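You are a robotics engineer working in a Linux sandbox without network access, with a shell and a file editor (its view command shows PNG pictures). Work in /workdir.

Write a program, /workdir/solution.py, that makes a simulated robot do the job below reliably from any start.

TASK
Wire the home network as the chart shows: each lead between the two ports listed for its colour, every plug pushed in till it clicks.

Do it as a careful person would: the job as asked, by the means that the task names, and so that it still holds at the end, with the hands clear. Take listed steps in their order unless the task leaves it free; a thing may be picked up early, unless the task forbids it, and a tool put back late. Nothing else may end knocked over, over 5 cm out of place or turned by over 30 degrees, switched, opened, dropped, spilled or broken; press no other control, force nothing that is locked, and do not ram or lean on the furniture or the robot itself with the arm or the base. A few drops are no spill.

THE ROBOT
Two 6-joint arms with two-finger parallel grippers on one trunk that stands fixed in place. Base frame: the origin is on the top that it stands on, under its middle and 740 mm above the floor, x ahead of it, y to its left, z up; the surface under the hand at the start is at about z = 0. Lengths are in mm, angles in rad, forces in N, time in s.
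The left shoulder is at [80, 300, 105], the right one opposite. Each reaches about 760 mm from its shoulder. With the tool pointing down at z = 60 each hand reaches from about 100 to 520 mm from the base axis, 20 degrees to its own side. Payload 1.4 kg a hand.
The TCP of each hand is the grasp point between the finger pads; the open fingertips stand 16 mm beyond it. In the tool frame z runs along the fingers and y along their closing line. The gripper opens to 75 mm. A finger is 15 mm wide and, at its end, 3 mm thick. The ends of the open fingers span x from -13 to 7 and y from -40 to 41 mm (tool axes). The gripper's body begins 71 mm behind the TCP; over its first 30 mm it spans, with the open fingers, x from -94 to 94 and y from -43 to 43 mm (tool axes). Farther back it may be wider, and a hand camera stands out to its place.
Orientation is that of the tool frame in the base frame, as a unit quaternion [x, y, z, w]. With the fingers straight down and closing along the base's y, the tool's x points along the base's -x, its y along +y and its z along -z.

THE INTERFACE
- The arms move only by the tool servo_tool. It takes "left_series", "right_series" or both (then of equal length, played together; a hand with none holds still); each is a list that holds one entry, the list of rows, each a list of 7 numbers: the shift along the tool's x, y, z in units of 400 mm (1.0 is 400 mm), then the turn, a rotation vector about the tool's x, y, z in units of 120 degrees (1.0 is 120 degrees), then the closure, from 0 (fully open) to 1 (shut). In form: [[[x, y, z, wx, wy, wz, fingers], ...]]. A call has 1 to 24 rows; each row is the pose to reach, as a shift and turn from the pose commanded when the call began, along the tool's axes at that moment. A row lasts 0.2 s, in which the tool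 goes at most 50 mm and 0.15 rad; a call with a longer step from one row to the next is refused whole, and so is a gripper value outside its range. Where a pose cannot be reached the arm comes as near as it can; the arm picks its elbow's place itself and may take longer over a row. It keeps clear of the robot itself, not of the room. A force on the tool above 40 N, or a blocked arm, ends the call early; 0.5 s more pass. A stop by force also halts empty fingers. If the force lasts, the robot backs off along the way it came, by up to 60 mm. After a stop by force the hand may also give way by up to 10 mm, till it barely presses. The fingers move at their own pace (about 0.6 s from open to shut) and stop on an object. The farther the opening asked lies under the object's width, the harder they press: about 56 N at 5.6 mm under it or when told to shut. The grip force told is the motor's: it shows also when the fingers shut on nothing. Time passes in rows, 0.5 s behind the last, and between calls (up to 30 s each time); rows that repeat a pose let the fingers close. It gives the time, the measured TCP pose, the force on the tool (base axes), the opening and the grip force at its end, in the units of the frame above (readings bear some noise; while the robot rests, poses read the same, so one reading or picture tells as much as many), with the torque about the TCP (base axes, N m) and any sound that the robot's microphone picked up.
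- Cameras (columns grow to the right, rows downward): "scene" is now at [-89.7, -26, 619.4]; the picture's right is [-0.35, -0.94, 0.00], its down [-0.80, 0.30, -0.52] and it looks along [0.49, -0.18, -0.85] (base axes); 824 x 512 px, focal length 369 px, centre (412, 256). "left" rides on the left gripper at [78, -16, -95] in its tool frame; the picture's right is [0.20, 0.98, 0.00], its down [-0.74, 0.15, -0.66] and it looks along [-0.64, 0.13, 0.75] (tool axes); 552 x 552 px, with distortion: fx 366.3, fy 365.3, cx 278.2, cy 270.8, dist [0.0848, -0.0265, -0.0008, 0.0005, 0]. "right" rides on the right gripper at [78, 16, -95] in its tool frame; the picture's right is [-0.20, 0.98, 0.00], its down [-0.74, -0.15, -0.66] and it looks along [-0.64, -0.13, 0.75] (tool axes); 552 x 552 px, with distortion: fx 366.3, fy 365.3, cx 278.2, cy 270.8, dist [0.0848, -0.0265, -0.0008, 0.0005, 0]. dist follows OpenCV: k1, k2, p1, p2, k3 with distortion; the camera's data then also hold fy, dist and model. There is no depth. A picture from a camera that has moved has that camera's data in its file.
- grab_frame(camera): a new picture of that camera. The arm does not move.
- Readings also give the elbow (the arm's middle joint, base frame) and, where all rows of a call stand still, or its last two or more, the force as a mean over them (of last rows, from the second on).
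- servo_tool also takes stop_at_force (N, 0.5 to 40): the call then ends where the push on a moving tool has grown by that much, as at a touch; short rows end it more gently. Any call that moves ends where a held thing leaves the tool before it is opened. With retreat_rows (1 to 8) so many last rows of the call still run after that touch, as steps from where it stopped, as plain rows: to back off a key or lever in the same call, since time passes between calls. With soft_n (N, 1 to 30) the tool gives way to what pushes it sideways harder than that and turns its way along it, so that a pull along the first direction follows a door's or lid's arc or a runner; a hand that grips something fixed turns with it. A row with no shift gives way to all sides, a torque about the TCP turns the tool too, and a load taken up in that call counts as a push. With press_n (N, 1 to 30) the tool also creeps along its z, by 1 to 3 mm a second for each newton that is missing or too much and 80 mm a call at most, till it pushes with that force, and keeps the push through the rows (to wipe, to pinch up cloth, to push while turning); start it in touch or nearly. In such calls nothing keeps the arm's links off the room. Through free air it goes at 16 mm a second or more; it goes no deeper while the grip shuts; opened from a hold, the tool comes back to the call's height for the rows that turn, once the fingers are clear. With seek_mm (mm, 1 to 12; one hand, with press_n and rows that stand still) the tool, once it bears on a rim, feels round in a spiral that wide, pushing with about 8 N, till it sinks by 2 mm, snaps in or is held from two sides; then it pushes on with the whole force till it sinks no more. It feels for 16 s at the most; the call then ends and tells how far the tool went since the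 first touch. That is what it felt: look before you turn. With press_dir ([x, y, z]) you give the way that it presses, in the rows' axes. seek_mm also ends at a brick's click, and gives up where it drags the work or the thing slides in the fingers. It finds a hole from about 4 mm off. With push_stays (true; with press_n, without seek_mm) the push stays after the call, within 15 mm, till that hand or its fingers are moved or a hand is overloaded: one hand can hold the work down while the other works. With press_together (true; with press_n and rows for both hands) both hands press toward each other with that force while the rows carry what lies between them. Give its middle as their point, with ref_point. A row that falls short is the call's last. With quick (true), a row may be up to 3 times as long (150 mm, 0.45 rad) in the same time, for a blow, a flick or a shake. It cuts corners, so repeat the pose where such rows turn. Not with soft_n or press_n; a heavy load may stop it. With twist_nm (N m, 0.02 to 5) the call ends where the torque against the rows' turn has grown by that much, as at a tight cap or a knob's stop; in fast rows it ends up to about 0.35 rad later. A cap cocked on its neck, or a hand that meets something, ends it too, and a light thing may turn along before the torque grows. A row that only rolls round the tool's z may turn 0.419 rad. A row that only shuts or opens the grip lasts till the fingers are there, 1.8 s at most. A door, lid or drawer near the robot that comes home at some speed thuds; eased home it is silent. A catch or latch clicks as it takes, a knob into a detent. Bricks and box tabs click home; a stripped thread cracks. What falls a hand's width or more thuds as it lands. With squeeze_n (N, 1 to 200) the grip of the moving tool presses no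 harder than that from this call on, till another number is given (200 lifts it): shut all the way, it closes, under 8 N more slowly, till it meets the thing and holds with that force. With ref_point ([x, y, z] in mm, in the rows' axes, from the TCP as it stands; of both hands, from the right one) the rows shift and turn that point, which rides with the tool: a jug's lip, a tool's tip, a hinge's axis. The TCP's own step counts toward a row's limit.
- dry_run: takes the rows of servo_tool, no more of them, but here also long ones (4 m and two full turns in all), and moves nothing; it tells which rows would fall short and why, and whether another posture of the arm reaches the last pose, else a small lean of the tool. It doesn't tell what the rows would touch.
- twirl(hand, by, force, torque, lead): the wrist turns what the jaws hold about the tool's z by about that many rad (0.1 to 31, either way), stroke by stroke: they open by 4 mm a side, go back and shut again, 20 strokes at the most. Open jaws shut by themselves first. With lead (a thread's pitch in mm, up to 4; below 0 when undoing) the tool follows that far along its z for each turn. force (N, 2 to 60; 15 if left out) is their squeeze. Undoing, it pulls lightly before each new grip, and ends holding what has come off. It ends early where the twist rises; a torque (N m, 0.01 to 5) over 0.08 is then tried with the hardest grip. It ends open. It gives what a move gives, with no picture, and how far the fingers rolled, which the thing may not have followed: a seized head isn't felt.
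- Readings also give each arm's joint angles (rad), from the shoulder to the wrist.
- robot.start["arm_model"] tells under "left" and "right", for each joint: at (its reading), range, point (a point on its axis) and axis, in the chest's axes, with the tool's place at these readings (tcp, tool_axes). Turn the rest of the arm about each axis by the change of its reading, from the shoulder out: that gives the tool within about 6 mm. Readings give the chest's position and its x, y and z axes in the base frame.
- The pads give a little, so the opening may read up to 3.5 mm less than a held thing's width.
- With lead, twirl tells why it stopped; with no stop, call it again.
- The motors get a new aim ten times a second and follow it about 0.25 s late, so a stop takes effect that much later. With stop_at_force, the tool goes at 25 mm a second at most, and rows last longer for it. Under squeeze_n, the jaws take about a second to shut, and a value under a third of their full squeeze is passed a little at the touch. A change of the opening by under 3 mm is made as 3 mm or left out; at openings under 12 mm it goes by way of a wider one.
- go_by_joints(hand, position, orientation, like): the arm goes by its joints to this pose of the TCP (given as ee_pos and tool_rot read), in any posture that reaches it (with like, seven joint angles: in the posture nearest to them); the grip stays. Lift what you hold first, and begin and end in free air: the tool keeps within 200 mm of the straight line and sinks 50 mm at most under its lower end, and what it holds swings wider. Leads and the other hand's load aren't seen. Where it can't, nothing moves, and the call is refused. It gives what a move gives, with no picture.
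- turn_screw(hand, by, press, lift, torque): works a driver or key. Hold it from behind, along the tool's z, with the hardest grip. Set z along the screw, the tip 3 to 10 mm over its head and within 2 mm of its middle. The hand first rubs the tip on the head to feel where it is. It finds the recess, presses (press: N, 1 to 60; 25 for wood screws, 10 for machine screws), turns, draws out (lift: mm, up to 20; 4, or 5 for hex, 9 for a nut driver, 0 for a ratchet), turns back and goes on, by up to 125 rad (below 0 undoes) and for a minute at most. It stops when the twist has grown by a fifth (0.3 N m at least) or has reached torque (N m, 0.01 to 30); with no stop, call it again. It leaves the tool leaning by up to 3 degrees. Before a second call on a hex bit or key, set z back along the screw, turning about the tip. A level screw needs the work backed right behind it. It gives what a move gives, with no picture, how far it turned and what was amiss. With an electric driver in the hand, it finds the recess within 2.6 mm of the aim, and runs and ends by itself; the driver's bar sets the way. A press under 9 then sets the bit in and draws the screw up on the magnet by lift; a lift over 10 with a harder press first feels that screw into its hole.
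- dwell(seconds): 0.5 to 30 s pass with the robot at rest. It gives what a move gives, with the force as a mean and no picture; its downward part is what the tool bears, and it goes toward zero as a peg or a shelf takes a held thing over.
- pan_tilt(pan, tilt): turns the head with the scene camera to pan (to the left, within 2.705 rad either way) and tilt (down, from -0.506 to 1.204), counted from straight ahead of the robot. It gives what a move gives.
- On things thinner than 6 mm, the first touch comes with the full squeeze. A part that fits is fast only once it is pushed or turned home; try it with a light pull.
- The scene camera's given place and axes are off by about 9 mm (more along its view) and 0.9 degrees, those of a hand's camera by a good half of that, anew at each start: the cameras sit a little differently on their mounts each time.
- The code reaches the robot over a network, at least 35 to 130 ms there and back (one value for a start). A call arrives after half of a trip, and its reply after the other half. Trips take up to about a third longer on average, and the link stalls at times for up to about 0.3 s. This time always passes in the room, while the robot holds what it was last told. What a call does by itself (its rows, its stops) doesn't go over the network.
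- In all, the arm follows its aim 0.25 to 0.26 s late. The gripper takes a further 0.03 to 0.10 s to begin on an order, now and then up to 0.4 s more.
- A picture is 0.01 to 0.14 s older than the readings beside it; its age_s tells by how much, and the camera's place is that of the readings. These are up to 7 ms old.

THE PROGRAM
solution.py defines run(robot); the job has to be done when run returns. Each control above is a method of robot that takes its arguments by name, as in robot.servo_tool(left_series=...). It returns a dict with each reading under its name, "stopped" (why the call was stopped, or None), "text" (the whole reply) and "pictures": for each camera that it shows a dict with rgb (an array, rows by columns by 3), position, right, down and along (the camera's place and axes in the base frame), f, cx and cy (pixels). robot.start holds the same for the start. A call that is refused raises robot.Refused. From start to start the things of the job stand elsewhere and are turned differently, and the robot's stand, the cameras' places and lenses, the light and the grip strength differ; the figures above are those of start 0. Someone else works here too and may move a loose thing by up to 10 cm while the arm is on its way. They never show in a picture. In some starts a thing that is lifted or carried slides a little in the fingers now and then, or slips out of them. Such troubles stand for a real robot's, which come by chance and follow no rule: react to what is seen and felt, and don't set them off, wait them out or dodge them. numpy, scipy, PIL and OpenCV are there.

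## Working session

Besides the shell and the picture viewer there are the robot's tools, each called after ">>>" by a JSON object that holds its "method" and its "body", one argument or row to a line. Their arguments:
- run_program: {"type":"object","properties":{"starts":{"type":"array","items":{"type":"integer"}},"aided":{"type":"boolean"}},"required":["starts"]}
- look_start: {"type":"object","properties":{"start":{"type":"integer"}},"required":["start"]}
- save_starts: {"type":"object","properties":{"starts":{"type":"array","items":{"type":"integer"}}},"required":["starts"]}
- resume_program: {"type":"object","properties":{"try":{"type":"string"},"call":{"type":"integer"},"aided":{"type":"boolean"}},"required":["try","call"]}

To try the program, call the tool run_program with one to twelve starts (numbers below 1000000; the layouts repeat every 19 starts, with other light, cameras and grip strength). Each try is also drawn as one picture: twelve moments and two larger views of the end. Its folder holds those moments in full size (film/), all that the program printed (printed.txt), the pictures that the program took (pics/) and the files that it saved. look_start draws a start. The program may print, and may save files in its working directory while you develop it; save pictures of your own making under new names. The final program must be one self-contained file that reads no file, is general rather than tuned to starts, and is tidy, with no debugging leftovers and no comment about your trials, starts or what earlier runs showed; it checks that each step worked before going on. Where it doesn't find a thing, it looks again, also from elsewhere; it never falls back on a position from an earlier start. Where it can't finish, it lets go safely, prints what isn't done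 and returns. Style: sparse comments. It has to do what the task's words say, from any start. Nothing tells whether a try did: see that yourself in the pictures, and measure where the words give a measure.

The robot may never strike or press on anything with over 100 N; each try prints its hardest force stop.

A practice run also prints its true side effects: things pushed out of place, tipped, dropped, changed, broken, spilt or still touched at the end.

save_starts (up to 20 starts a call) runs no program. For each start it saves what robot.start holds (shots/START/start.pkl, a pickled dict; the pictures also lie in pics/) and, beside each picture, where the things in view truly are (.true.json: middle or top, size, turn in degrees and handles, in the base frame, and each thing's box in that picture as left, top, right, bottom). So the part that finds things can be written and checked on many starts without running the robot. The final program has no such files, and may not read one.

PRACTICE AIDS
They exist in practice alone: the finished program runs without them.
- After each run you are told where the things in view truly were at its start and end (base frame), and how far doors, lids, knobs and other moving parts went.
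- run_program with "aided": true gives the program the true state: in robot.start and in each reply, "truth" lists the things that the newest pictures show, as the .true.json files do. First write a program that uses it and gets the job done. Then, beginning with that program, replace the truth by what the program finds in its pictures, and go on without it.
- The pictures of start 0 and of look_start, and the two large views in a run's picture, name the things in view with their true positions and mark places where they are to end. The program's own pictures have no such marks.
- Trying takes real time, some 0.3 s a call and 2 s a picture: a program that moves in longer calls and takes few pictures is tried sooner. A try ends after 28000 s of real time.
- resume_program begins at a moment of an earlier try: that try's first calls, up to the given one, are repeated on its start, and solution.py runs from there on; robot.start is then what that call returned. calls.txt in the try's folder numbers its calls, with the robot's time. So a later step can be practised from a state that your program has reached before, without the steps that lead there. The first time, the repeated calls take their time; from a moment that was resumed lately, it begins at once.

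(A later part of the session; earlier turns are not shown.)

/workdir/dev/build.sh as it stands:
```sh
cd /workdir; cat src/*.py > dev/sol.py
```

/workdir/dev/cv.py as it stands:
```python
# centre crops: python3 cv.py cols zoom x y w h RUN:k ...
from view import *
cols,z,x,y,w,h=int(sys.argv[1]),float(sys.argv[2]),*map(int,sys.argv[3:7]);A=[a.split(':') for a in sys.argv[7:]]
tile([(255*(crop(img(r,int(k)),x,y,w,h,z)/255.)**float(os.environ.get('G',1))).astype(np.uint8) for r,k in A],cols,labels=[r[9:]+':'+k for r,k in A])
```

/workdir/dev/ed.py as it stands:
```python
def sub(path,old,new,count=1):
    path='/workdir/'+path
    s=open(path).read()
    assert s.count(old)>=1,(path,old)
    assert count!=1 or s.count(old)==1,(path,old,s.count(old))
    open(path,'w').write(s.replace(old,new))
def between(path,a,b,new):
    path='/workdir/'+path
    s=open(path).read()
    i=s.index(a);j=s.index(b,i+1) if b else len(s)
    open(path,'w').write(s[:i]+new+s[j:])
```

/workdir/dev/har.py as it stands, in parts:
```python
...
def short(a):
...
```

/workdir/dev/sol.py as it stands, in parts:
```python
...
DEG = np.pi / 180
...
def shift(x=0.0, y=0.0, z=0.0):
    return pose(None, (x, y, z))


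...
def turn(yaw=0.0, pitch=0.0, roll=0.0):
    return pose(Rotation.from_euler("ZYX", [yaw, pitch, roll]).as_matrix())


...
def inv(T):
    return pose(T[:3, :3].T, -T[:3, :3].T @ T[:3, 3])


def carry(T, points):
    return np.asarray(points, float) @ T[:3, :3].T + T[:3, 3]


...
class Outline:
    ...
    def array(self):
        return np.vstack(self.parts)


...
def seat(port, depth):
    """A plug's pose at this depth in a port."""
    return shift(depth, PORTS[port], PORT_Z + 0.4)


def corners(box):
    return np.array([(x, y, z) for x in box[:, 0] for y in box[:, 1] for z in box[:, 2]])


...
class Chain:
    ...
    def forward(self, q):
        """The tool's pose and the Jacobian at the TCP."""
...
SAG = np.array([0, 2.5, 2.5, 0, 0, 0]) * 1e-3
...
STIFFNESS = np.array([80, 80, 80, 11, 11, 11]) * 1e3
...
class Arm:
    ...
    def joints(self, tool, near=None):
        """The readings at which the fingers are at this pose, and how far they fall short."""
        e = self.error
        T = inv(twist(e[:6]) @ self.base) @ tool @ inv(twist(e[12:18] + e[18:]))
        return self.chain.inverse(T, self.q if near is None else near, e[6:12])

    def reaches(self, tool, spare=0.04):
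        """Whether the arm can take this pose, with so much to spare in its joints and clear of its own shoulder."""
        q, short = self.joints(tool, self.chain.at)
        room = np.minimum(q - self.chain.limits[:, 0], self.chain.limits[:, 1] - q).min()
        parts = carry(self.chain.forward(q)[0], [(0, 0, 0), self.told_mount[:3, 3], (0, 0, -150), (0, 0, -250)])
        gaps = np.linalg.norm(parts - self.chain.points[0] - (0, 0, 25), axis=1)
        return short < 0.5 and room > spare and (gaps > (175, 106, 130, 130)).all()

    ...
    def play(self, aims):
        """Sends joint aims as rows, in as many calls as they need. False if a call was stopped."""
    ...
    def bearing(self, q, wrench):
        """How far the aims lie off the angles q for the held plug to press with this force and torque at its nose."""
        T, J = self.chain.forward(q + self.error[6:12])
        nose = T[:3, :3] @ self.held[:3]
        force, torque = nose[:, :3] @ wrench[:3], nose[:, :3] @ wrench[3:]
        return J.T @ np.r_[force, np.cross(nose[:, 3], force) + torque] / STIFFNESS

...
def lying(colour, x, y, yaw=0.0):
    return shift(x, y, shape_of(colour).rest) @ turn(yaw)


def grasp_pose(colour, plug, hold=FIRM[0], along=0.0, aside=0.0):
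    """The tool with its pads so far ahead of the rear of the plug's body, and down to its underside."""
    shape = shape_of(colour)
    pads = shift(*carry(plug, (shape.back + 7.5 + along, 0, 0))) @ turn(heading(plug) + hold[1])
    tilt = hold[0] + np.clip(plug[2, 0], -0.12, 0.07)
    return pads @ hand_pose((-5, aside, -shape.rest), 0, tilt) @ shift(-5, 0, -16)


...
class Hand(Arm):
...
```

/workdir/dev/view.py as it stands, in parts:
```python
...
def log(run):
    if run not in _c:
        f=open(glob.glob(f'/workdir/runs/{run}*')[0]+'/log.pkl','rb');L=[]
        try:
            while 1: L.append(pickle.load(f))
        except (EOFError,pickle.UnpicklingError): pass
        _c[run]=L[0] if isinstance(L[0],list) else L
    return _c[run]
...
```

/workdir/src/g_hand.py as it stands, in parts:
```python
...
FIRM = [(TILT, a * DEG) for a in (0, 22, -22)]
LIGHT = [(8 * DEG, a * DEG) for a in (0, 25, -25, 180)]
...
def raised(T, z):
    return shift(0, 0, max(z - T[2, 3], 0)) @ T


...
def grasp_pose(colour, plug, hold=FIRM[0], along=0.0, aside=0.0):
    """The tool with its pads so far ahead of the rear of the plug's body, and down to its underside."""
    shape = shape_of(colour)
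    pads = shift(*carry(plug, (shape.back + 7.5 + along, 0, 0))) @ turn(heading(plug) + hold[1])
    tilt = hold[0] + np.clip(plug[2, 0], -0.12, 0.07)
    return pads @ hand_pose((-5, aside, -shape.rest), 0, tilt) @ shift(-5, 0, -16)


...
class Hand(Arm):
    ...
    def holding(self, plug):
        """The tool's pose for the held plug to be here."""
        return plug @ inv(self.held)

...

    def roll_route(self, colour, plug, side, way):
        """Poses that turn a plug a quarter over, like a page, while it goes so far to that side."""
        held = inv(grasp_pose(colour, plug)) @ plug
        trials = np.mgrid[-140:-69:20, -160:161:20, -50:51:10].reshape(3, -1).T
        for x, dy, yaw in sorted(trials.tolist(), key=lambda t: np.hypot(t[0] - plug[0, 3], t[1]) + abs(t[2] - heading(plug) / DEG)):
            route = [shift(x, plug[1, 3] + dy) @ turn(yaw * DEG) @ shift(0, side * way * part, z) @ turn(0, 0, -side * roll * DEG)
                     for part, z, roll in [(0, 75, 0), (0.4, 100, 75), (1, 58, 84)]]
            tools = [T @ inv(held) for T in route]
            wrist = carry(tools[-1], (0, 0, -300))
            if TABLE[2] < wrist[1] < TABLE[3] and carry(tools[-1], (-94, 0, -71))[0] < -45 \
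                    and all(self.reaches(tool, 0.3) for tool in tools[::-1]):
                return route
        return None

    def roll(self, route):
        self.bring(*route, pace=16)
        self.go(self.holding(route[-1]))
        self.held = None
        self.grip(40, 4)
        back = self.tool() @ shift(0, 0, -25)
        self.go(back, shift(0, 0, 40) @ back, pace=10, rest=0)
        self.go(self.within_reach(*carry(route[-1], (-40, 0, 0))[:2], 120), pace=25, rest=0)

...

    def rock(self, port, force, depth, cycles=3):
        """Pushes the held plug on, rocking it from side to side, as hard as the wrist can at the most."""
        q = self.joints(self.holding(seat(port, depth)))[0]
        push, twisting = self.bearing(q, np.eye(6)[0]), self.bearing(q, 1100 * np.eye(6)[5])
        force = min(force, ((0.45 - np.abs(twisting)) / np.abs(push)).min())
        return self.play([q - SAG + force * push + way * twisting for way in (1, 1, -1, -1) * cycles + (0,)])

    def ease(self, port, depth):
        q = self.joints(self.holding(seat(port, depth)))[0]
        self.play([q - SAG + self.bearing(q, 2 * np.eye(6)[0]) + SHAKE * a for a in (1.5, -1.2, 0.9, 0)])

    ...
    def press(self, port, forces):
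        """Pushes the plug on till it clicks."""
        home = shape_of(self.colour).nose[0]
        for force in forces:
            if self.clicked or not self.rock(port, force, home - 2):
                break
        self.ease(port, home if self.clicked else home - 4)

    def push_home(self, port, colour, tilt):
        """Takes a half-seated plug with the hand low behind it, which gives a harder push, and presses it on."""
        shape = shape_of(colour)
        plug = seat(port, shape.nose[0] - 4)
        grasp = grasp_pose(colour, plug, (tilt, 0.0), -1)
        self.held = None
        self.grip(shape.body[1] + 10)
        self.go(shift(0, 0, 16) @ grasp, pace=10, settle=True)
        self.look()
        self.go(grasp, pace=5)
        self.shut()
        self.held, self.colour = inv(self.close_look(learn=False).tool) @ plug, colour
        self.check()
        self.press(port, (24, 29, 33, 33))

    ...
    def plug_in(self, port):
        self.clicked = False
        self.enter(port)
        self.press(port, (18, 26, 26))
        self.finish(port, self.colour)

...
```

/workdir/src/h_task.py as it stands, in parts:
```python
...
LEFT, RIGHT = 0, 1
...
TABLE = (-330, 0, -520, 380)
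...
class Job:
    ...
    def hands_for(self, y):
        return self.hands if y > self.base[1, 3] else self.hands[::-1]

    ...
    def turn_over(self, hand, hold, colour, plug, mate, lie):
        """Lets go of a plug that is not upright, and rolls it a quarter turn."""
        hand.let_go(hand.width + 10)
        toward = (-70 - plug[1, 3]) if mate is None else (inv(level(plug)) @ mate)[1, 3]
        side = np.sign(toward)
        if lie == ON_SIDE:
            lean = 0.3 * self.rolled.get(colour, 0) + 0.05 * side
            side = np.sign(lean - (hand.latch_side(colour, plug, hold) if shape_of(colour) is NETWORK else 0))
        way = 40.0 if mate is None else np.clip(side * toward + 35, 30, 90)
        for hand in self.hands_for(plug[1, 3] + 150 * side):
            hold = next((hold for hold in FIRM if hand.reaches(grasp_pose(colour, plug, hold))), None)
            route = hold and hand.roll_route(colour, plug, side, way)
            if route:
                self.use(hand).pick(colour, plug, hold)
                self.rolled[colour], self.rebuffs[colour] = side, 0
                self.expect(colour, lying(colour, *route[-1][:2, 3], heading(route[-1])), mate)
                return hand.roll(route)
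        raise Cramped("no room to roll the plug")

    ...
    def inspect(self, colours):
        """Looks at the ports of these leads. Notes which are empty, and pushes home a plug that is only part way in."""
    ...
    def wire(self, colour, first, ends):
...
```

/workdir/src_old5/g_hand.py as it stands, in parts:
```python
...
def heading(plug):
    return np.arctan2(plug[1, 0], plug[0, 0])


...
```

```bash
cd /workdir/dev && cat > mk.py <<'E'
from view import *
from sol import *
class Fake:
    Refused=ZeroDivisionError
def hands(run):
    L=log(run);r=Fake();r.start=L[0][2];base=next(e[2]['base'] for e in L if e[0]=='note' and e[1]=='scene')
    return [Hand(r,s,base,{}) for s in('left','right')]
E
python3 - <<'E'
from mk import *
from har import short
H=hands('032_start3');plug=lying('orange',-24,75,-17*DEG);held=inv(grasp_pose('orange',plug))@plug
np.set_printoptions(precision=2,suppress=True,linewidth=200)
for h in H:
 for side in(1,-1):
  for yaw in(-40,-20,0,20,40):
   for x,y in((-80,75),(-80,0)):
    route=[shift(x,y)@turn(yaw*DEG)@shift(0,side*75*part,z)@turn(0,0,-side*roll*DEG) for part,z,roll in[(0,75,0),(0.4,100,75),(1,58,84)]]
    tools=[T@inv(held) for T in route]
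    q,s=h.joints(tools[-1],h.chain.at)
    print(h.side[0],side,yaw,y,'wrist',carry(tools[-1],(0,0,-300)).round(),'front',carry(tools[-1],(-94,0,-71))[0].round(),[int(h.reaches(t,0.3)) for t in tools],q,round(s,1))
E
```

```text
l 1 -40 75 wrist [ -3. 459.  86.] front 50.0 [1, 0, 0] [-0.19  0.82  1.55  1.54  0.32 -0.86] 12.1
l 1 -40 0 wrist [ -3. 384.  86.] front 50.0 [1, 0, 0] [ 0.02  0.89  1.49  1.54  0.18 -0.84] 3.3
l 1 -20 75 wrist [-139.  462.   86.] front -6.0 [1, 0, 0] [-0.28  0.72  1.88  1.42  0.14 -0.94] 0.0
l 1 -20 0 wrist [-139.  387.   86.] front -6.0 [1, 1, 0] [-0.04  0.43  2.49 -0.74  0.16  0.91] 0.0
l 1 0 75 wrist [-268.  419.   86.] front -72.0 [1, 0, 0] [-0.34  0.32  2.84 -1.12  0.2   1.06] 0.0
l 1 0 0 wrist [-268.  344.   86.] front -72.0 [1, 0, 0] [ 0.    0.41  2.91 -1.54  0.53  1.33] 1.1
l 1 20 75 wrist [-374.  334.   86.] front -138.0 [1, 0, 0] [-0.27 -0.    3.05 -1.    0.48  1.1 ] 12.6
l 1 20 0 wrist [-374.  259.   86.] front -138.0 [1, 0, 0] [ 0.19  0.    3.05 -1.14  0.89  1.31] 16.2
l 1 40 75 wrist [-445.  218.   86.] front -198.0 [1, 0, 0] [ 0.55 -1.06  3.05  0.09  1.8   1.55] 26.3
l 1 40 0 wrist [-445.  143.   86.] front -198.0 [0, 0, 0] [ 1.16 -0.27  3.05 -0.7   2.5   1.87] 17.0
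l -1 -40 75 wrist [-445.  -68.   86.] front -198.0 [1, 0, 0] [1.36 0.76 1.83 1.49 2.99 1.  ] 0.0
l -1 -40 0 wrist [-445. -143.   86.] front -198.0 [1, 0, 0] [1.4  0.89 1.48 1.54 2.96 0.83] 3.6
l -1 -20 75 wrist [-374. -184.   86.] front -138.0 [1, 0, 0] [1.27 0.82 1.54 1.54 2.82 0.85] 13.0
l -1 -20 0 wrist [-374. -259.   86.] front -138.0 [1, 0, 0] [1.34 0.96 1.21 1.54 2.82 0.69] 19.7
l -1 0 75 wrist [-268. -269.   86.] front -72.0 [1, 0, 0] [1.18 0.87 1.31 1.54 2.7  0.76] 28.5
l -1 0 0 wrist [-268. -344.   86.] front -72.0 [1, 0, 0] [1.26 1.02 0.99 1.54 2.74 0.62] 36.9
l -1 20 75 wrist [-139. -312.   86.] front -6.0 [1, 0, 0] [1.08 0.92 1.12 1.54 2.61 0.74] 44.3
l -1 20 0 wrist [-139. -387.   86.] front -6.0 [1, 0, 0] [1.18 1.08 0.81 1.54 2.67 0.62] 54.1
l -1 40 75 wrist [  -3. -309.   86.] front 50.0 [1, 0, 0] [0.96 0.94 0.97 1.54 2.49 0.8 ] 59.5
l -1 40 0 wrist [  -3. -384.   86.] front 50.0 [0, 0, 0] [1.07 1.09 0.68 1.54 2.54 0.73] 70.2
r 1 -40 75 wrist [ -3. 459.  86.] front 50.0 [0, 0, 0] [1.11 1.21 0.43 1.37 2.2  1.33] 121.7
r 1 -40 0 wrist [ -3. 384.  86.] front 50.0 [0, 0, 0] [1.06 1.12 0.58 1.35 2.23 1.26] 98.1
r 1 -20 75 wrist [-139.  462.   86.] front -6.0 [0, 0, 0] [1.24 1.25 0.43 1.37 2.47 1.11] 109.5
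r 1 -20 0 wrist [-139.  387.   86.] front -6.0 [0, 0, 0] [1.2  1.17 0.58 1.35 2.51 0.99] 84.8
r 1 0 75 wrist [-268.  419.   86.] front -72.0 [1, 0, 0] [ 1.39  1.39  0.48  0.94  3.11 -0.22] 62.8
r 1 0 0 wrist [-268.  344.   86.] front -72.0 [1, 0, 0] [1.35 1.37 0.34 1.54 2.9  0.32] 48.8
r 1 20 75 wrist [-374.  334.   86.] front -138.0 [1, 0, 0] [1.42 1.53 0.05 1.54 2.88 0.6 ] 58.5
r 1 20 0 wrist [-374.  259.   86.] front -138.0 [1, 0, 0] [1.4  1.24 0.64 1.54 2.9  0.41] 29.0
r 1 40 75 wrist [-445.  218.   86.] front -198.0 [1, 0, 0] [1.47 1.57 0.03 1.54 3.   0.37] 22.6
r 1 40 0 wrist [-445.  143.   86.] front -198.0 [1, 0, 0] [1.44 1.13 0.94 1.54 2.96 0.54] 9.8
r -1 -40 75 wrist [-445.  -68.   86.] front -198.0 [0, 1, 0] [ 1.34  0.54  2.58 -1.38  2.56  1.66] 0.0
r -1 -40 0 wrist [-445. -143.   86.] front -198.0 [0, 1, 0] [ 1.26  0.42  2.87 -1.54  2.49  1.67] 1.4
r -1 -20 75 wrist [-374. -184.   86.] front -138.0 [0, 1, 0] [ 1.04  0.48  2.75 -1.54  1.92  1.56] 1.5
r -1 -20 0 wrist [-374. -259.   86.] front -138.0 [0, 0, 0] [ 0.84  0.3   2.99 -1.54  1.72  1.53] 5.5
r -1 0 75 wrist [-268. -269.   86.] front -72.0 [1, 1, 0] [ 0.69  0.53  2.68 -1.54  1.23  1.48] 0.2
r -1 0 0 wrist [-268. -344.   86.] front -72.0 [1, 1, 0] [ 0.44  0.43  2.84 -1.54  0.97  1.43] 2.4
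r -1 20 75 wrist [-139. -312.   86.] front -6.0 [1, 1, 0] [ 0.49  0.61  2.39 -1.29  0.68  1.41] 0.0
r -1 20 0 wrist [-139. -387.   86.] front -6.0 [1, 1, 0] [ 0.28  0.55  2.51 -1.29  0.47  1.34] 0.0
r -1 40 75 wrist [  -3. -309.   86.] front 50.0 [1, 1, 0] [ 0.43  0.75  1.96 -0.8   0.28  1.2 ] 0.0
r -1 40 0 wrist [  -3. -384.   86.] front 50.0 [1, 0, 0] [ 0.26  0.65  2.   -0.31  0.13  0.75] 0.0
```

```bash
cd /workdir/dev && cat > an32.py <<'E'
from mk import *
H=hands('032_start3');h=H[0]
def ok(T):
    q,s=h.joints(T,h.chain.at);room=np.minimum(q-h.chain.limits[:,0],h.chain.limits[:,1]-q)
    return s<.5 and (room>[.1,.1,.1,.15,.35,.1]).all() and h.reaches(T)
for rowx in(410,500):
  h.base=shift(-rowx,0)
  for tilt,roll,z in((8,62,26),(8,70,32),(8,80,48),(30,70,48)):
    plug=lying('orange',0,0);held=inv(grasp_pose('orange',plug,(tilt*DEG,0)))@plug
    for side in(1,-1):
      row=[]
      for y in range(-60,421,60):
        best=None
        for yaw in sorted(range(-60,61,15),key=abs):
          for x in(-50,-80,-110):
            T=shift(x,y,z)@turn(yaw*DEG)@turn(0,0,-side*roll*DEG)@inv(held)
            c=carry(T,[(a,b,d) for a in(-94,94) for b in(-43,43) for d in(-71,-101)])
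            if c[:,0].max()<-20 and ok(T): best=(yaw,x);break
          if best:break
        row.append('%4d/%4d'%best if best else '    -    ')
      print(rowx,tilt,roll,'%2d'%side,'low %3.0f'%c[:,2].min(),' '.join(row))
E
time python3 an32.py
```

```text
410 8 62  1 low  20    0/ -80    0/ -80    0/ -80    0/ -80    0/ -80    0/ -80    0/ -80   15/ -80   30/ -50
410 8 62 -1 low  20  -60/ -50  -45/ -50  -45/ -50  -30/ -50  -30/ -50  -15/ -80    0/ -80    0/ -80    0/ -80
410 8 70  1 low  15    0/ -80    0/ -80    0/ -80    0/ -80  -15/-110    0/ -80   15/ -80   30/ -80   30/ -50
410 8 70 -1 low  15     -         -      -45/ -50  -45/ -80  -30/ -50  -30/ -80  -15/ -80    0/ -80  -15/ -80
410 8 80  1 low  17    0/ -80    0/ -80    0/ -80   15/ -50   30/ -50     -         -         -         -    
410 8 80 -1 low  17     -         -         -         -         -      -60/ -50     -         -      -30/ -50
410 30 70  1 low  16    0/ -50    0/ -50    0/ -50    0/ -50    0/ -50   15/ -50     -        0/ -50   15/-110
410 30 70 -1 low  16  -60/ -50  -60/ -50  -60/ -50  -45/ -50  -45/ -50    0/ -50    0/-110  -15/ -50    0/ -50
500 8 62  1 low  20    0/ -80    0/ -80    0/ -80    0/ -80    0/ -80    0/ -80    0/ -80   15/ -80   30/ -50
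500 8 62 -1 low  20  -60/ -50  -45/ -50  -45/ -50  -30/ -50  -30/ -50  -15/ -80    0/ -80    0/ -80    0/ -80
500 8 70  1 low  15    0/ -80    0/ -80    0/ -80    0/ -80  -15/-110    0/-110   30/ -50   15/ -80   45/ -50
500 8 70 -1 low  15     -      -60/ -50  -60/ -50  -60/ -50  -45/ -50  -15/ -80  -30/ -50    0/-110  -15/ -80
500 8 80  1 low  17    0/ -80    0/ -80   15/ -50   15/ -50   30/ -50   30/ -50   45/ -50   60/ -50   60/ -50
500 8 80 -1 low  17     -         -         -         -      -60/ -50  -60/ -50  -45/ -50  -30/ -50  -30/ -50
500 30 70  1 low  16    0/ -50    0/ -50    0/ -50    0/ -50    0/ -50   15/ -50   15/ -50   30/ -50   30/ -50
500 30 70 -1 low  16  -60/ -50  -45/ -50  -45/ -50  -45/ -50  -30/ -50  -30/ -50  -15/ -50  -15/ -50    0/ -50
real	0m2.359s
user	0m2.504s
sys	0m0.056s
```

```bash
cd /workdir && awk '$1>=815 && $1<=1042' runs/032_start8/trace.txt | grep -v latch_up | cut -c1-150; cd dev;  G=0.7 python3 cv.py 5 2.2 200 180 160 220 032_start8:822 032_start8:826 032_start8:833 032_start8:838 032_start8:883
```

```text
 815  276   locate -> (<-155.1 -305.9 -0.9 | 30 3 -1>,<-148.2 -344.4 3.1 | 0 2 -7>) 
 815  276   landing black backup USB <-155.1 -305.9 -0.9 | 30 3 -1> -> (<-179.4 -291.1 -0.9 | 102 0 0>,True) 
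 815  276   pick R black <-148.2 -344.4 3.1 | 0 2 -7> (0.52,0.00)
 819  276    fingers -> (6,0,-0.75,21.30,2.04) 
 825  292    shut R -> None w 15.2
 829  292    refit R -> 0.44 held <23.4 0.2 6.6 | -0 1 0>
 829  292   pick -> 0 
 831  297   plug_in R backup USB
 836  297    refit R -> 0.53 held <23.6 0.5 7.6 | -0 -0 0>
 839  297    offset R backup USB -> [-2.46 -0.31 -0.21] 
 840  305    rock R backup USB 12 5 2 -> True -262.0
 842  305    offset R backup USB -> [0.53 0.69 0.05] 
 845  305    offset R backup USB -> [-0.04 0.59 0.13] 
 846  312    rock R backup USB 12 5 2 -> True -261.0
 848  312    offset R backup USB -> [0.69 0.72 0.00] 
 851  312    offset R backup USB -> [0.31 0.62 0.10] 
 852  320    rock R backup USB 12 5 2 -> True -264.0
 854  320    offset R backup USB -> [1.01 0.77 0.06] 
 857  320    offset R backup USB -> [0.29 0.65 0.13] 
 858  327    rock R backup USB 12 5 2 -> True -261.0
 860  327    offset R backup USB -> [1.03 0.70 0.12] 
 863  327    offset R backup USB -> [0.63 0.71 0.09] 
 864  334    rock R backup USB 12 5 2 -> True -263.0
 866  334    offset R backup USB -> [0.97 0.72 0.14] 
 869  334    offset R backup USB -> [0.49 0.57 0.12] 
 870  341    rock R backup USB 12 5 2 -> True -262.0
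 872  341    offset R backup USB -> [1.18 0.69 -0.00] 
 875  341    offset R backup USB -> [0.67 0.59 0.25] 
 876  348    rock R backup USB 12 5 2 -> True -271.0
 878  348    offset R backup USB -> [1.17 0.68 0.09] 
 881  348    offset R backup USB -> [0.54 0.57 0.21] 
 882  356    rock R backup USB 12 5 2 -> True -262.0
 884  356    offset R backup USB -> [1.30 0.69 0.01] 
 884  356   plug_in MISHAP the plug missed its port
 884  356  plug_end MISHAP the plug missed its port
 884  356  put_down R
 885  358   regain R
 886  362   lay R <-60.0 -465.8 4.5 | -1 0 0>
 889  367  put_down -> <-60.0 -465.8 4.5 | -1 0 0> 
 889  367  inspect (black)
 899  367   shortfall black backup USB -> None k=891
 902  367   shortfall black server USB -> None k=891
 902  367  plug_end black 1 False
 902  367   locate black
 944  367    overview  -> None k=943
 980  367   locate -> (<-183.0 -316.1 0.3 | 92 2 20>,<-61.8 -462.3 0.9 | -11 4 1>) 
 980  367   landing black backup USB <-183.0 -316.1 0.3 | 92 2 20> -> (<-195.9 -295.5 0.3 | 108 0 0>,True) 
 980  367   pick R black <-61.8 -462.3 0.9 | -11 4 1> (0.52,0.00)
 984  367    fingers -> (6,0,0.25,26.30,4.66) 
 989  393    shut R -> None w 14.9
 992  393    refit R -> 0.62 held <27.3 -0.5 1.6 | 0 -0 0>
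 992  393   pick -> 0 
 994  396   plug_in R backup USB
 998  396    refit R -> 0.66 held <27.2 -0.7 1.8 | 0 -1 0>
1001  396    offset R backup USB -> [1.47 -3.65 4.98] 
1002  405    rock R backup USB 12 5 2 -> True -265.0
1004  405    offset R backup USB -> [1.52 -3.64 4.94] 
1007  405    offset R backup USB -> [1.47 0.38 1.22] 
1008  412    rock R backup USB 12 5 2 -> True -252.0
1010  412    offset R backup USB -> [1.61 0.36 1.46] 
1013  412    offset R backup USB -> [1.39 0.69 2.60] 
1014  419    rock R backup USB 12 5 2 -> True -252.0
1016  419    offset R backup USB -> [1.63 0.76 2.65] 
1019  419    offset R backup USB -> [2.63 -0.59 -2.09] 
1020  427    rock R backup USB 12 5 2 -> True -228.0
1022  427    offset R backup USB -> [5.11 -0.33 -1.91] 
1023  431    rock R backup USB 18 6.10 -> True -352.0
1024  436    rock R backup USB 26 6.10 -> True -402.0
1025  440    rock R backup USB 26 6.10 -> True -402.0
1026  442    push_home R backup USB black 0.77
1032  450     shut R -> None w 14.6
1035  456     rock R backup USB 24 6.10 -> True -424.0
1036  460     rock R backup USB 29 6.10 -> True -421.0
1037  464     rock R backup USB 33 6.10 -> True -417.0
1038  468     rock R backup USB 33 6.10 -> True -412.0 snap
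1041  473  plug_end black 1 False
1041  473   locate black
```

View /workdir/v/m.png

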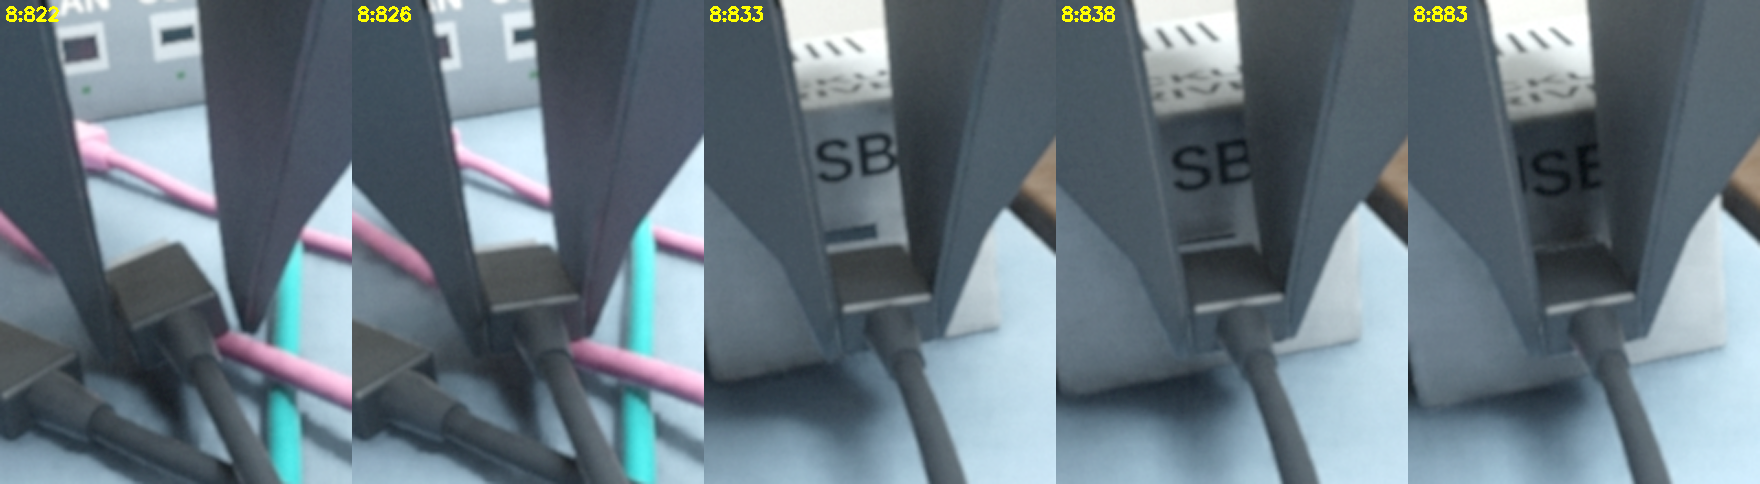

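```bash
cd /workdir/dev && cat > an33.py <<'E'
from view import *
np.set_printoptions(precision=1,suppress=True,linewidth=200)
for run in sys.argv[1:]:
    L=log(run);line=''
    for l in open(glob.glob(f'/workdir/runs/{run}*')[0]+'/trace.txt'):
        w=l.split()
        if w[2]=='plug_in' and w[3] in 'LR': print(line);line=run[9:]+' '+' '.join(w[3:6]).ljust(15)
        if w[2] in('push_home','regrip') and w[3] in 'LR': line+=' ||'
        if w[2]=='rock' and w[6]!='12':
            k=int(w[0])
            while L[k][0]!='servo_tool':k-=1
            f=L[k][2][('left' if w[3]=='L' else 'right')+'_ft_force'];line+=' (%.0f %.0f)'%(-f[0],f[2])+('*' if 'snap' in l else '')
    print(line)
E
python3 an33.py 032_start8 032_start27 032_start13 032_start32 032_start14 029_start0 029_start5 | grep .
```

```text
8 L panel A       (12 1) (22 3)*
8 L switch 4      (22 -1) (27 -2) (27 -3) || (20 -2)*
8 R backup USB   
8 R backup USB    (17 -5) (20 -6) (22 -7) || (21 -6) (22 -5) (20 -5) (22 -4)*
27 R panel A       (22 -5) (25 -6) (24 -6) || (18 -5)*
27 L switch 4      (19 -2) (24 -2) (24 -2) || (21 -6)*
27 R backup USB    (12 -2) (19 -3) (20 -0) || (21 1)*
13 L modem LAN     (19 -3) (20 -4)*
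13 L firewall WAN  (18 -6) (19 -7)*
32 L modem LAN     (18 -6)*
32 L firewall WAN  (17 -5) (21 -5) (18 -4) || (19 -5)*
14 R panel A       (18 -4)*
14 L switch 4      (22 -2) (27 -3) (27 -3)*
0 R switch 7      (24 -4) (25 -4) (25 -3) || (21 -4)*
0 R panel C       (18 -4) (22 -4) (21 -5) || (21 -3)*
0 R switch 6      (20 -3) (22 -4) (24 -5)*
0 R panel E       (20 -4) (19 -4)*
0 R switch 8      (20 -4) (24 -3) (26 -5)*
0 R backup USB    (16 -3) (19 -4)*
0 R server USB    (18 -4) (21 -4) (21 -2) || (20 -6)*
0 R server LAN    (28 -5) (24 -3) (26 -3) || (18 -6)*
0 R panel D       (18 -5)*
0 R switch 5      (19 -4)*
0 R panel A       (20 -5)*
0 L switch 4      (20 -6)*
0 L switch 1      (21 -3) (24 -4)*
0 L firewall LAN  (21 -6) (22 -4)*
0 L modem LAN     (17 -5) (20 -6)*
0 L firewall WAN  (22 -0) (24 0) (24 -0) || (20 -4) (20 -5) (20 -4) (20 -3) || (22 -5)*
0 R panel B       (20 -5) (22 -4)*
0 R switch 3      (19 -3) (28 -5) (22 1)*
5 R switch 7      (17 -4) (24 -4) (26 -5)*
5 R panel C       (19 -4) (21 -6)*
5 R switch 6      (19 -4) (24 -3) (25 -4) || (18 -2)*
5 R panel E       (18 -6)*
5 R switch 8      (17 -4) (23 -4)*
5 R backup USB    (17 -1) (19 -2) (20 -4) || (20 -4)*
5 R server USB    (18 -7) (18 -7) (18 -7) || (21 -6)*
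5 R server LAN    (19 -5) (20 -6)*
5 R panel D       (19 -3) (21 -5)*
5 R switch 5      (22 -2) (-0 3) ||
5 R panel A       (19 -3) (21 -2) (21 -3) || (20 -4)*
5 L switch 4      (18 -2)*
5 L switch 1      (20 -2) (22 -1) (23 -2) || (22 0)*
5 L firewall LAN  (18 -5) (20 -4) (18 -5)*
5 L modem LAN     (22 -4) (25 -3) (20 -1) ||
5 R panel B       (20 -3) (22 -3)*
5 R switch 3      (19 -3) (21 -2) (21 -3) || (23 -3)*
```

```bash
cd /workdir/dev && python3 - <<'E'
from ed import *
f='src/g_hand.py'
between(f,'    def roll_route','    def roll(self','''    def roll_route(self, colour, plug, side, way):
        """Poses that turn a plug about a quarter over, like a page, while it goes so far to that side."""
        held = inv(grasp_pose(colour, plug, LIGHT[0])) @ plug
        body = corners(np.array([[-94, -43, -101], [94, 43, -71]]))
        trials = np.mgrid[-130:-49:20, -160:161:20, -60:61:15, 66:85:6].reshape(4, -1).T
        cost = np.hypot(trials[:, 0] - plug[0, 3], trials[:, 1]) + np.abs(trials[:, 2] - heading(plug) / DEG) - 3 * trials[:, 3]
        for x, dy, yaw, roll in trials[np.argsort(cost)]:
            start = shift(x, plug[1, 3] + dy) @ turn(yaw * DEG)
            end = start @ shift(0, side * way) @ turn(0, 0, -side * roll * DEG)
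            low = carry(end @ inv(held), body)
            if low[:, 0].max() > (-50 if self.plugged else -20) or not TABLE[2] < carry(end @ inv(held), (0, 0, -250))[1] < TABLE[3]:
                continue
            end = shift(0, 0, max(16 - low[:, 2].min(), 30)) @ end
            route = [shift(0, 0, 75) @ start, raised(shift(*-0.5 * side * way * start[:3, 1]) @ end, 100), end]
            if all(self.reaches(T @ inv(held), 0.25) for T in route[::-1]):
                return route
        return None

''')
between(f,'    def rock','    def ease','''    def rock(self, port, force, depth, cycles=3, thrust=0.0):
        """Pushes the held plug on, rocking it from side to side. Thrust along the fingers adds to what the wrist can give."""
        tool = self.holding(seat(port, depth))
        q = self.joints(tool)[0]
        push, twisting = self.bearing(q, np.eye(6)[0]), self.bearing(q, 1100 * np.eye(6)[5])
        push *= min(force, ((0.45 - np.abs(twisting)) / np.abs(push)).min())
        T, J = self.chain.forward(q + self.error[6:12])
        push += thrust * T[:3, 2] @ J[:3] / STIFFNESS
        return self.play([q - SAG + push + way * twisting for way in (1, 1, -1, -1) * cycles + (0,)])

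''')
sub(f,'''        for force in forces:
            if self.clicked or not self.rock(port, force, home - 2):''','''        for force, thrust in forces:
            if self.clicked or not self.rock(port, force, home - 2, 3, thrust):''')
sub(f,'self.press(port, (24, 29, 33, 33))','self.press(port, [(24, 3), (30, 7), (30, 11), (30, 0)])')
sub(f,'self.press(port, (18, 26, 26))','self.press(port, [(18, 4), (24, 7), (24, 11)])')
sub(f,'np.clip(plug[2, 0], -0.12, 0.07)','np.clip(plug[2, 0], -0.35, 0.07)')
f='src/h_task.py'
sub(f,'hold = next((hold for hold in FIRM if hand','hold = next((hold for hold in LIGHT[:3] if hand')
E
sh build.sh; python3 - <<'E'
from mk import *
from har import short
import time
for run in('032_start3','032_start13'):
  H=hands(run)
  for y in(-400,-250,-100,0,75,180,280):
    for side in(1,-1):
        plug=lying('orange',-30,y,0);t=time.time()
        r=[h.roll_route('orange',plug,side,75) for h in H]
        print(y,side,[short(x[-1]) if x else None for x in r],'%.1f'%(time.time()-t))
E
cat > x32.py <<'E'
import os,har
from har import *
def act(job):
    n=int(os.getcwd().split('start')[-1])%19
    for colour,first in {3:[('orange',RIGHT)],8:[('orange',RIGHT),('black',RIGHT),('yellow',RIGHT)],13:[('red',LEFT)],14:[('orange',RIGHT)]}[n]:
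        job.wire(colour,first,2);job.inspect([colour])
def main(robot): har.main(robot,act)
E
```

```text
-400 1 [None, '<-69.4 -327.6 36.0 | 15 0 -72>'] 16.5
-400 -1 [None, '<-115.0 -437.5 30.0 | -60 0 66>'] 3.3
-250 1 ['<-110.0 -15.0 44.0 | 0 0 -78>', '<-103.0 -197.0 36.0 | 45 0 -72>'] 9.3
-250 -1 [None, '<-87.5 -315.0 36.0 | -30 -0 72>'] 7.0
-100 1 ['<-90.0 15.0 51.7 | 0 0 -84>', '<-115.0 -62.5 36.0 | 60 0 -72>'] 0.8
-100 -1 ['<-115.0 -97.5 30.0 | -60 0 66>', '<-69.4 -172.4 44.0 | -15 0 78>'] 3.1
0 1 ['<-69.4 72.4 44.0 | 15 0 -78>', '<-115.0 -2.5 30.0 | 60 0 -66>'] 2.8
0 -1 ['<-115.0 -37.5 36.0 | -60 0 72>', '<-90.0 -115.0 51.7 | 0 0 84>'] 0.8
75 1 ['<-69.4 107.4 51.7 | 15 -0 -84>', '<-115.0 12.5 30.0 | 60 0 -66>'] 5.3
75 -1 ['<-103.0 42.0 36.0 | -45 0 72>', '<-110.0 -80.0 44.0 | 0 0 78>'] 2.0
180 1 ['<-87.5 205.0 30.0 | 30 0 -66>', None] 5.0
180 -1 ['<-103.0 127.0 36.0 | -45 0 72>', '<-110.6 -52.4 51.7 | 15 0 84>'] 10.3
280 1 ['<-87.5 205.0 30.0 | 30 0 -66>', None] 3.0
280 -1 ['<-69.4 227.6 36.0 | -15 0 72>', None] 16.1
-400 1 [None, '<-69.4 -327.6 36.0 | 15 0 -72>'] 17.4
-400 -1 [None, '<-115.0 -437.5 30.0 | -60 0 66>'] 3.4
-250 1 ['<-110.6 -37.6 44.0 | -15 0 -78>', '<-103.0 -197.0 36.0 | 45 0 -72>'] 10.9
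-250 -1 [None, '<-87.5 -295.0 44.0 | -30 0 78>'] 7.6
-100 1 ['<-90.0 15.0 51.7 | 0 0 -84>', '<-115.0 -62.5 36.0 | 60 0 -72>'] 0.9
-100 -1 ['<-135.0 -117.5 30.0 | -60 0 66>', '<-69.4 -172.4 44.0 | -15 0 78>'] 3.4
0 1 ['<-69.4 72.4 44.0 | 15 0 -78>', '<-115.0 -22.5 36.0 | 60 0 -72>'] 3.3
0 -1 ['<-115.0 -37.5 36.0 | -60 0 72>', '<-90.0 -115.0 51.7 | 0 0 84>'] 0.8
75 1 ['<-69.4 107.4 51.7 | 15 -0 -84>', '<-135.0 -7.5 36.0 | 60 0 -72>'] 6.2
75 -1 ['<-103.0 42.0 36.0 | -45 0 72>', '<-110.0 -100.0 51.7 | 0 0 84>'] 2.5
180 1 ['<-87.5 185.0 44.0 | 30 0 -78>', None] 5.5
180 -1 ['<-87.5 135.0 36.0 | -30 -0 72>', None] 15.1
280 1 ['<-103.0 253.0 30.0 | 45 -0 -66>', None] 3.0
280 -1 ['<-69.4 227.6 36.0 | -15 0 72>', None] 16.8
```

```bash
cd /workdir/dev && python3 - <<'E'
from ed import *
sub('src/h_task.py','self.hands_for(plug[1, 3] + 150 * side)','self.hands_for(plug[1, 3] + 100 * side)')
E
sh build.sh
```

```text
(no output)
```

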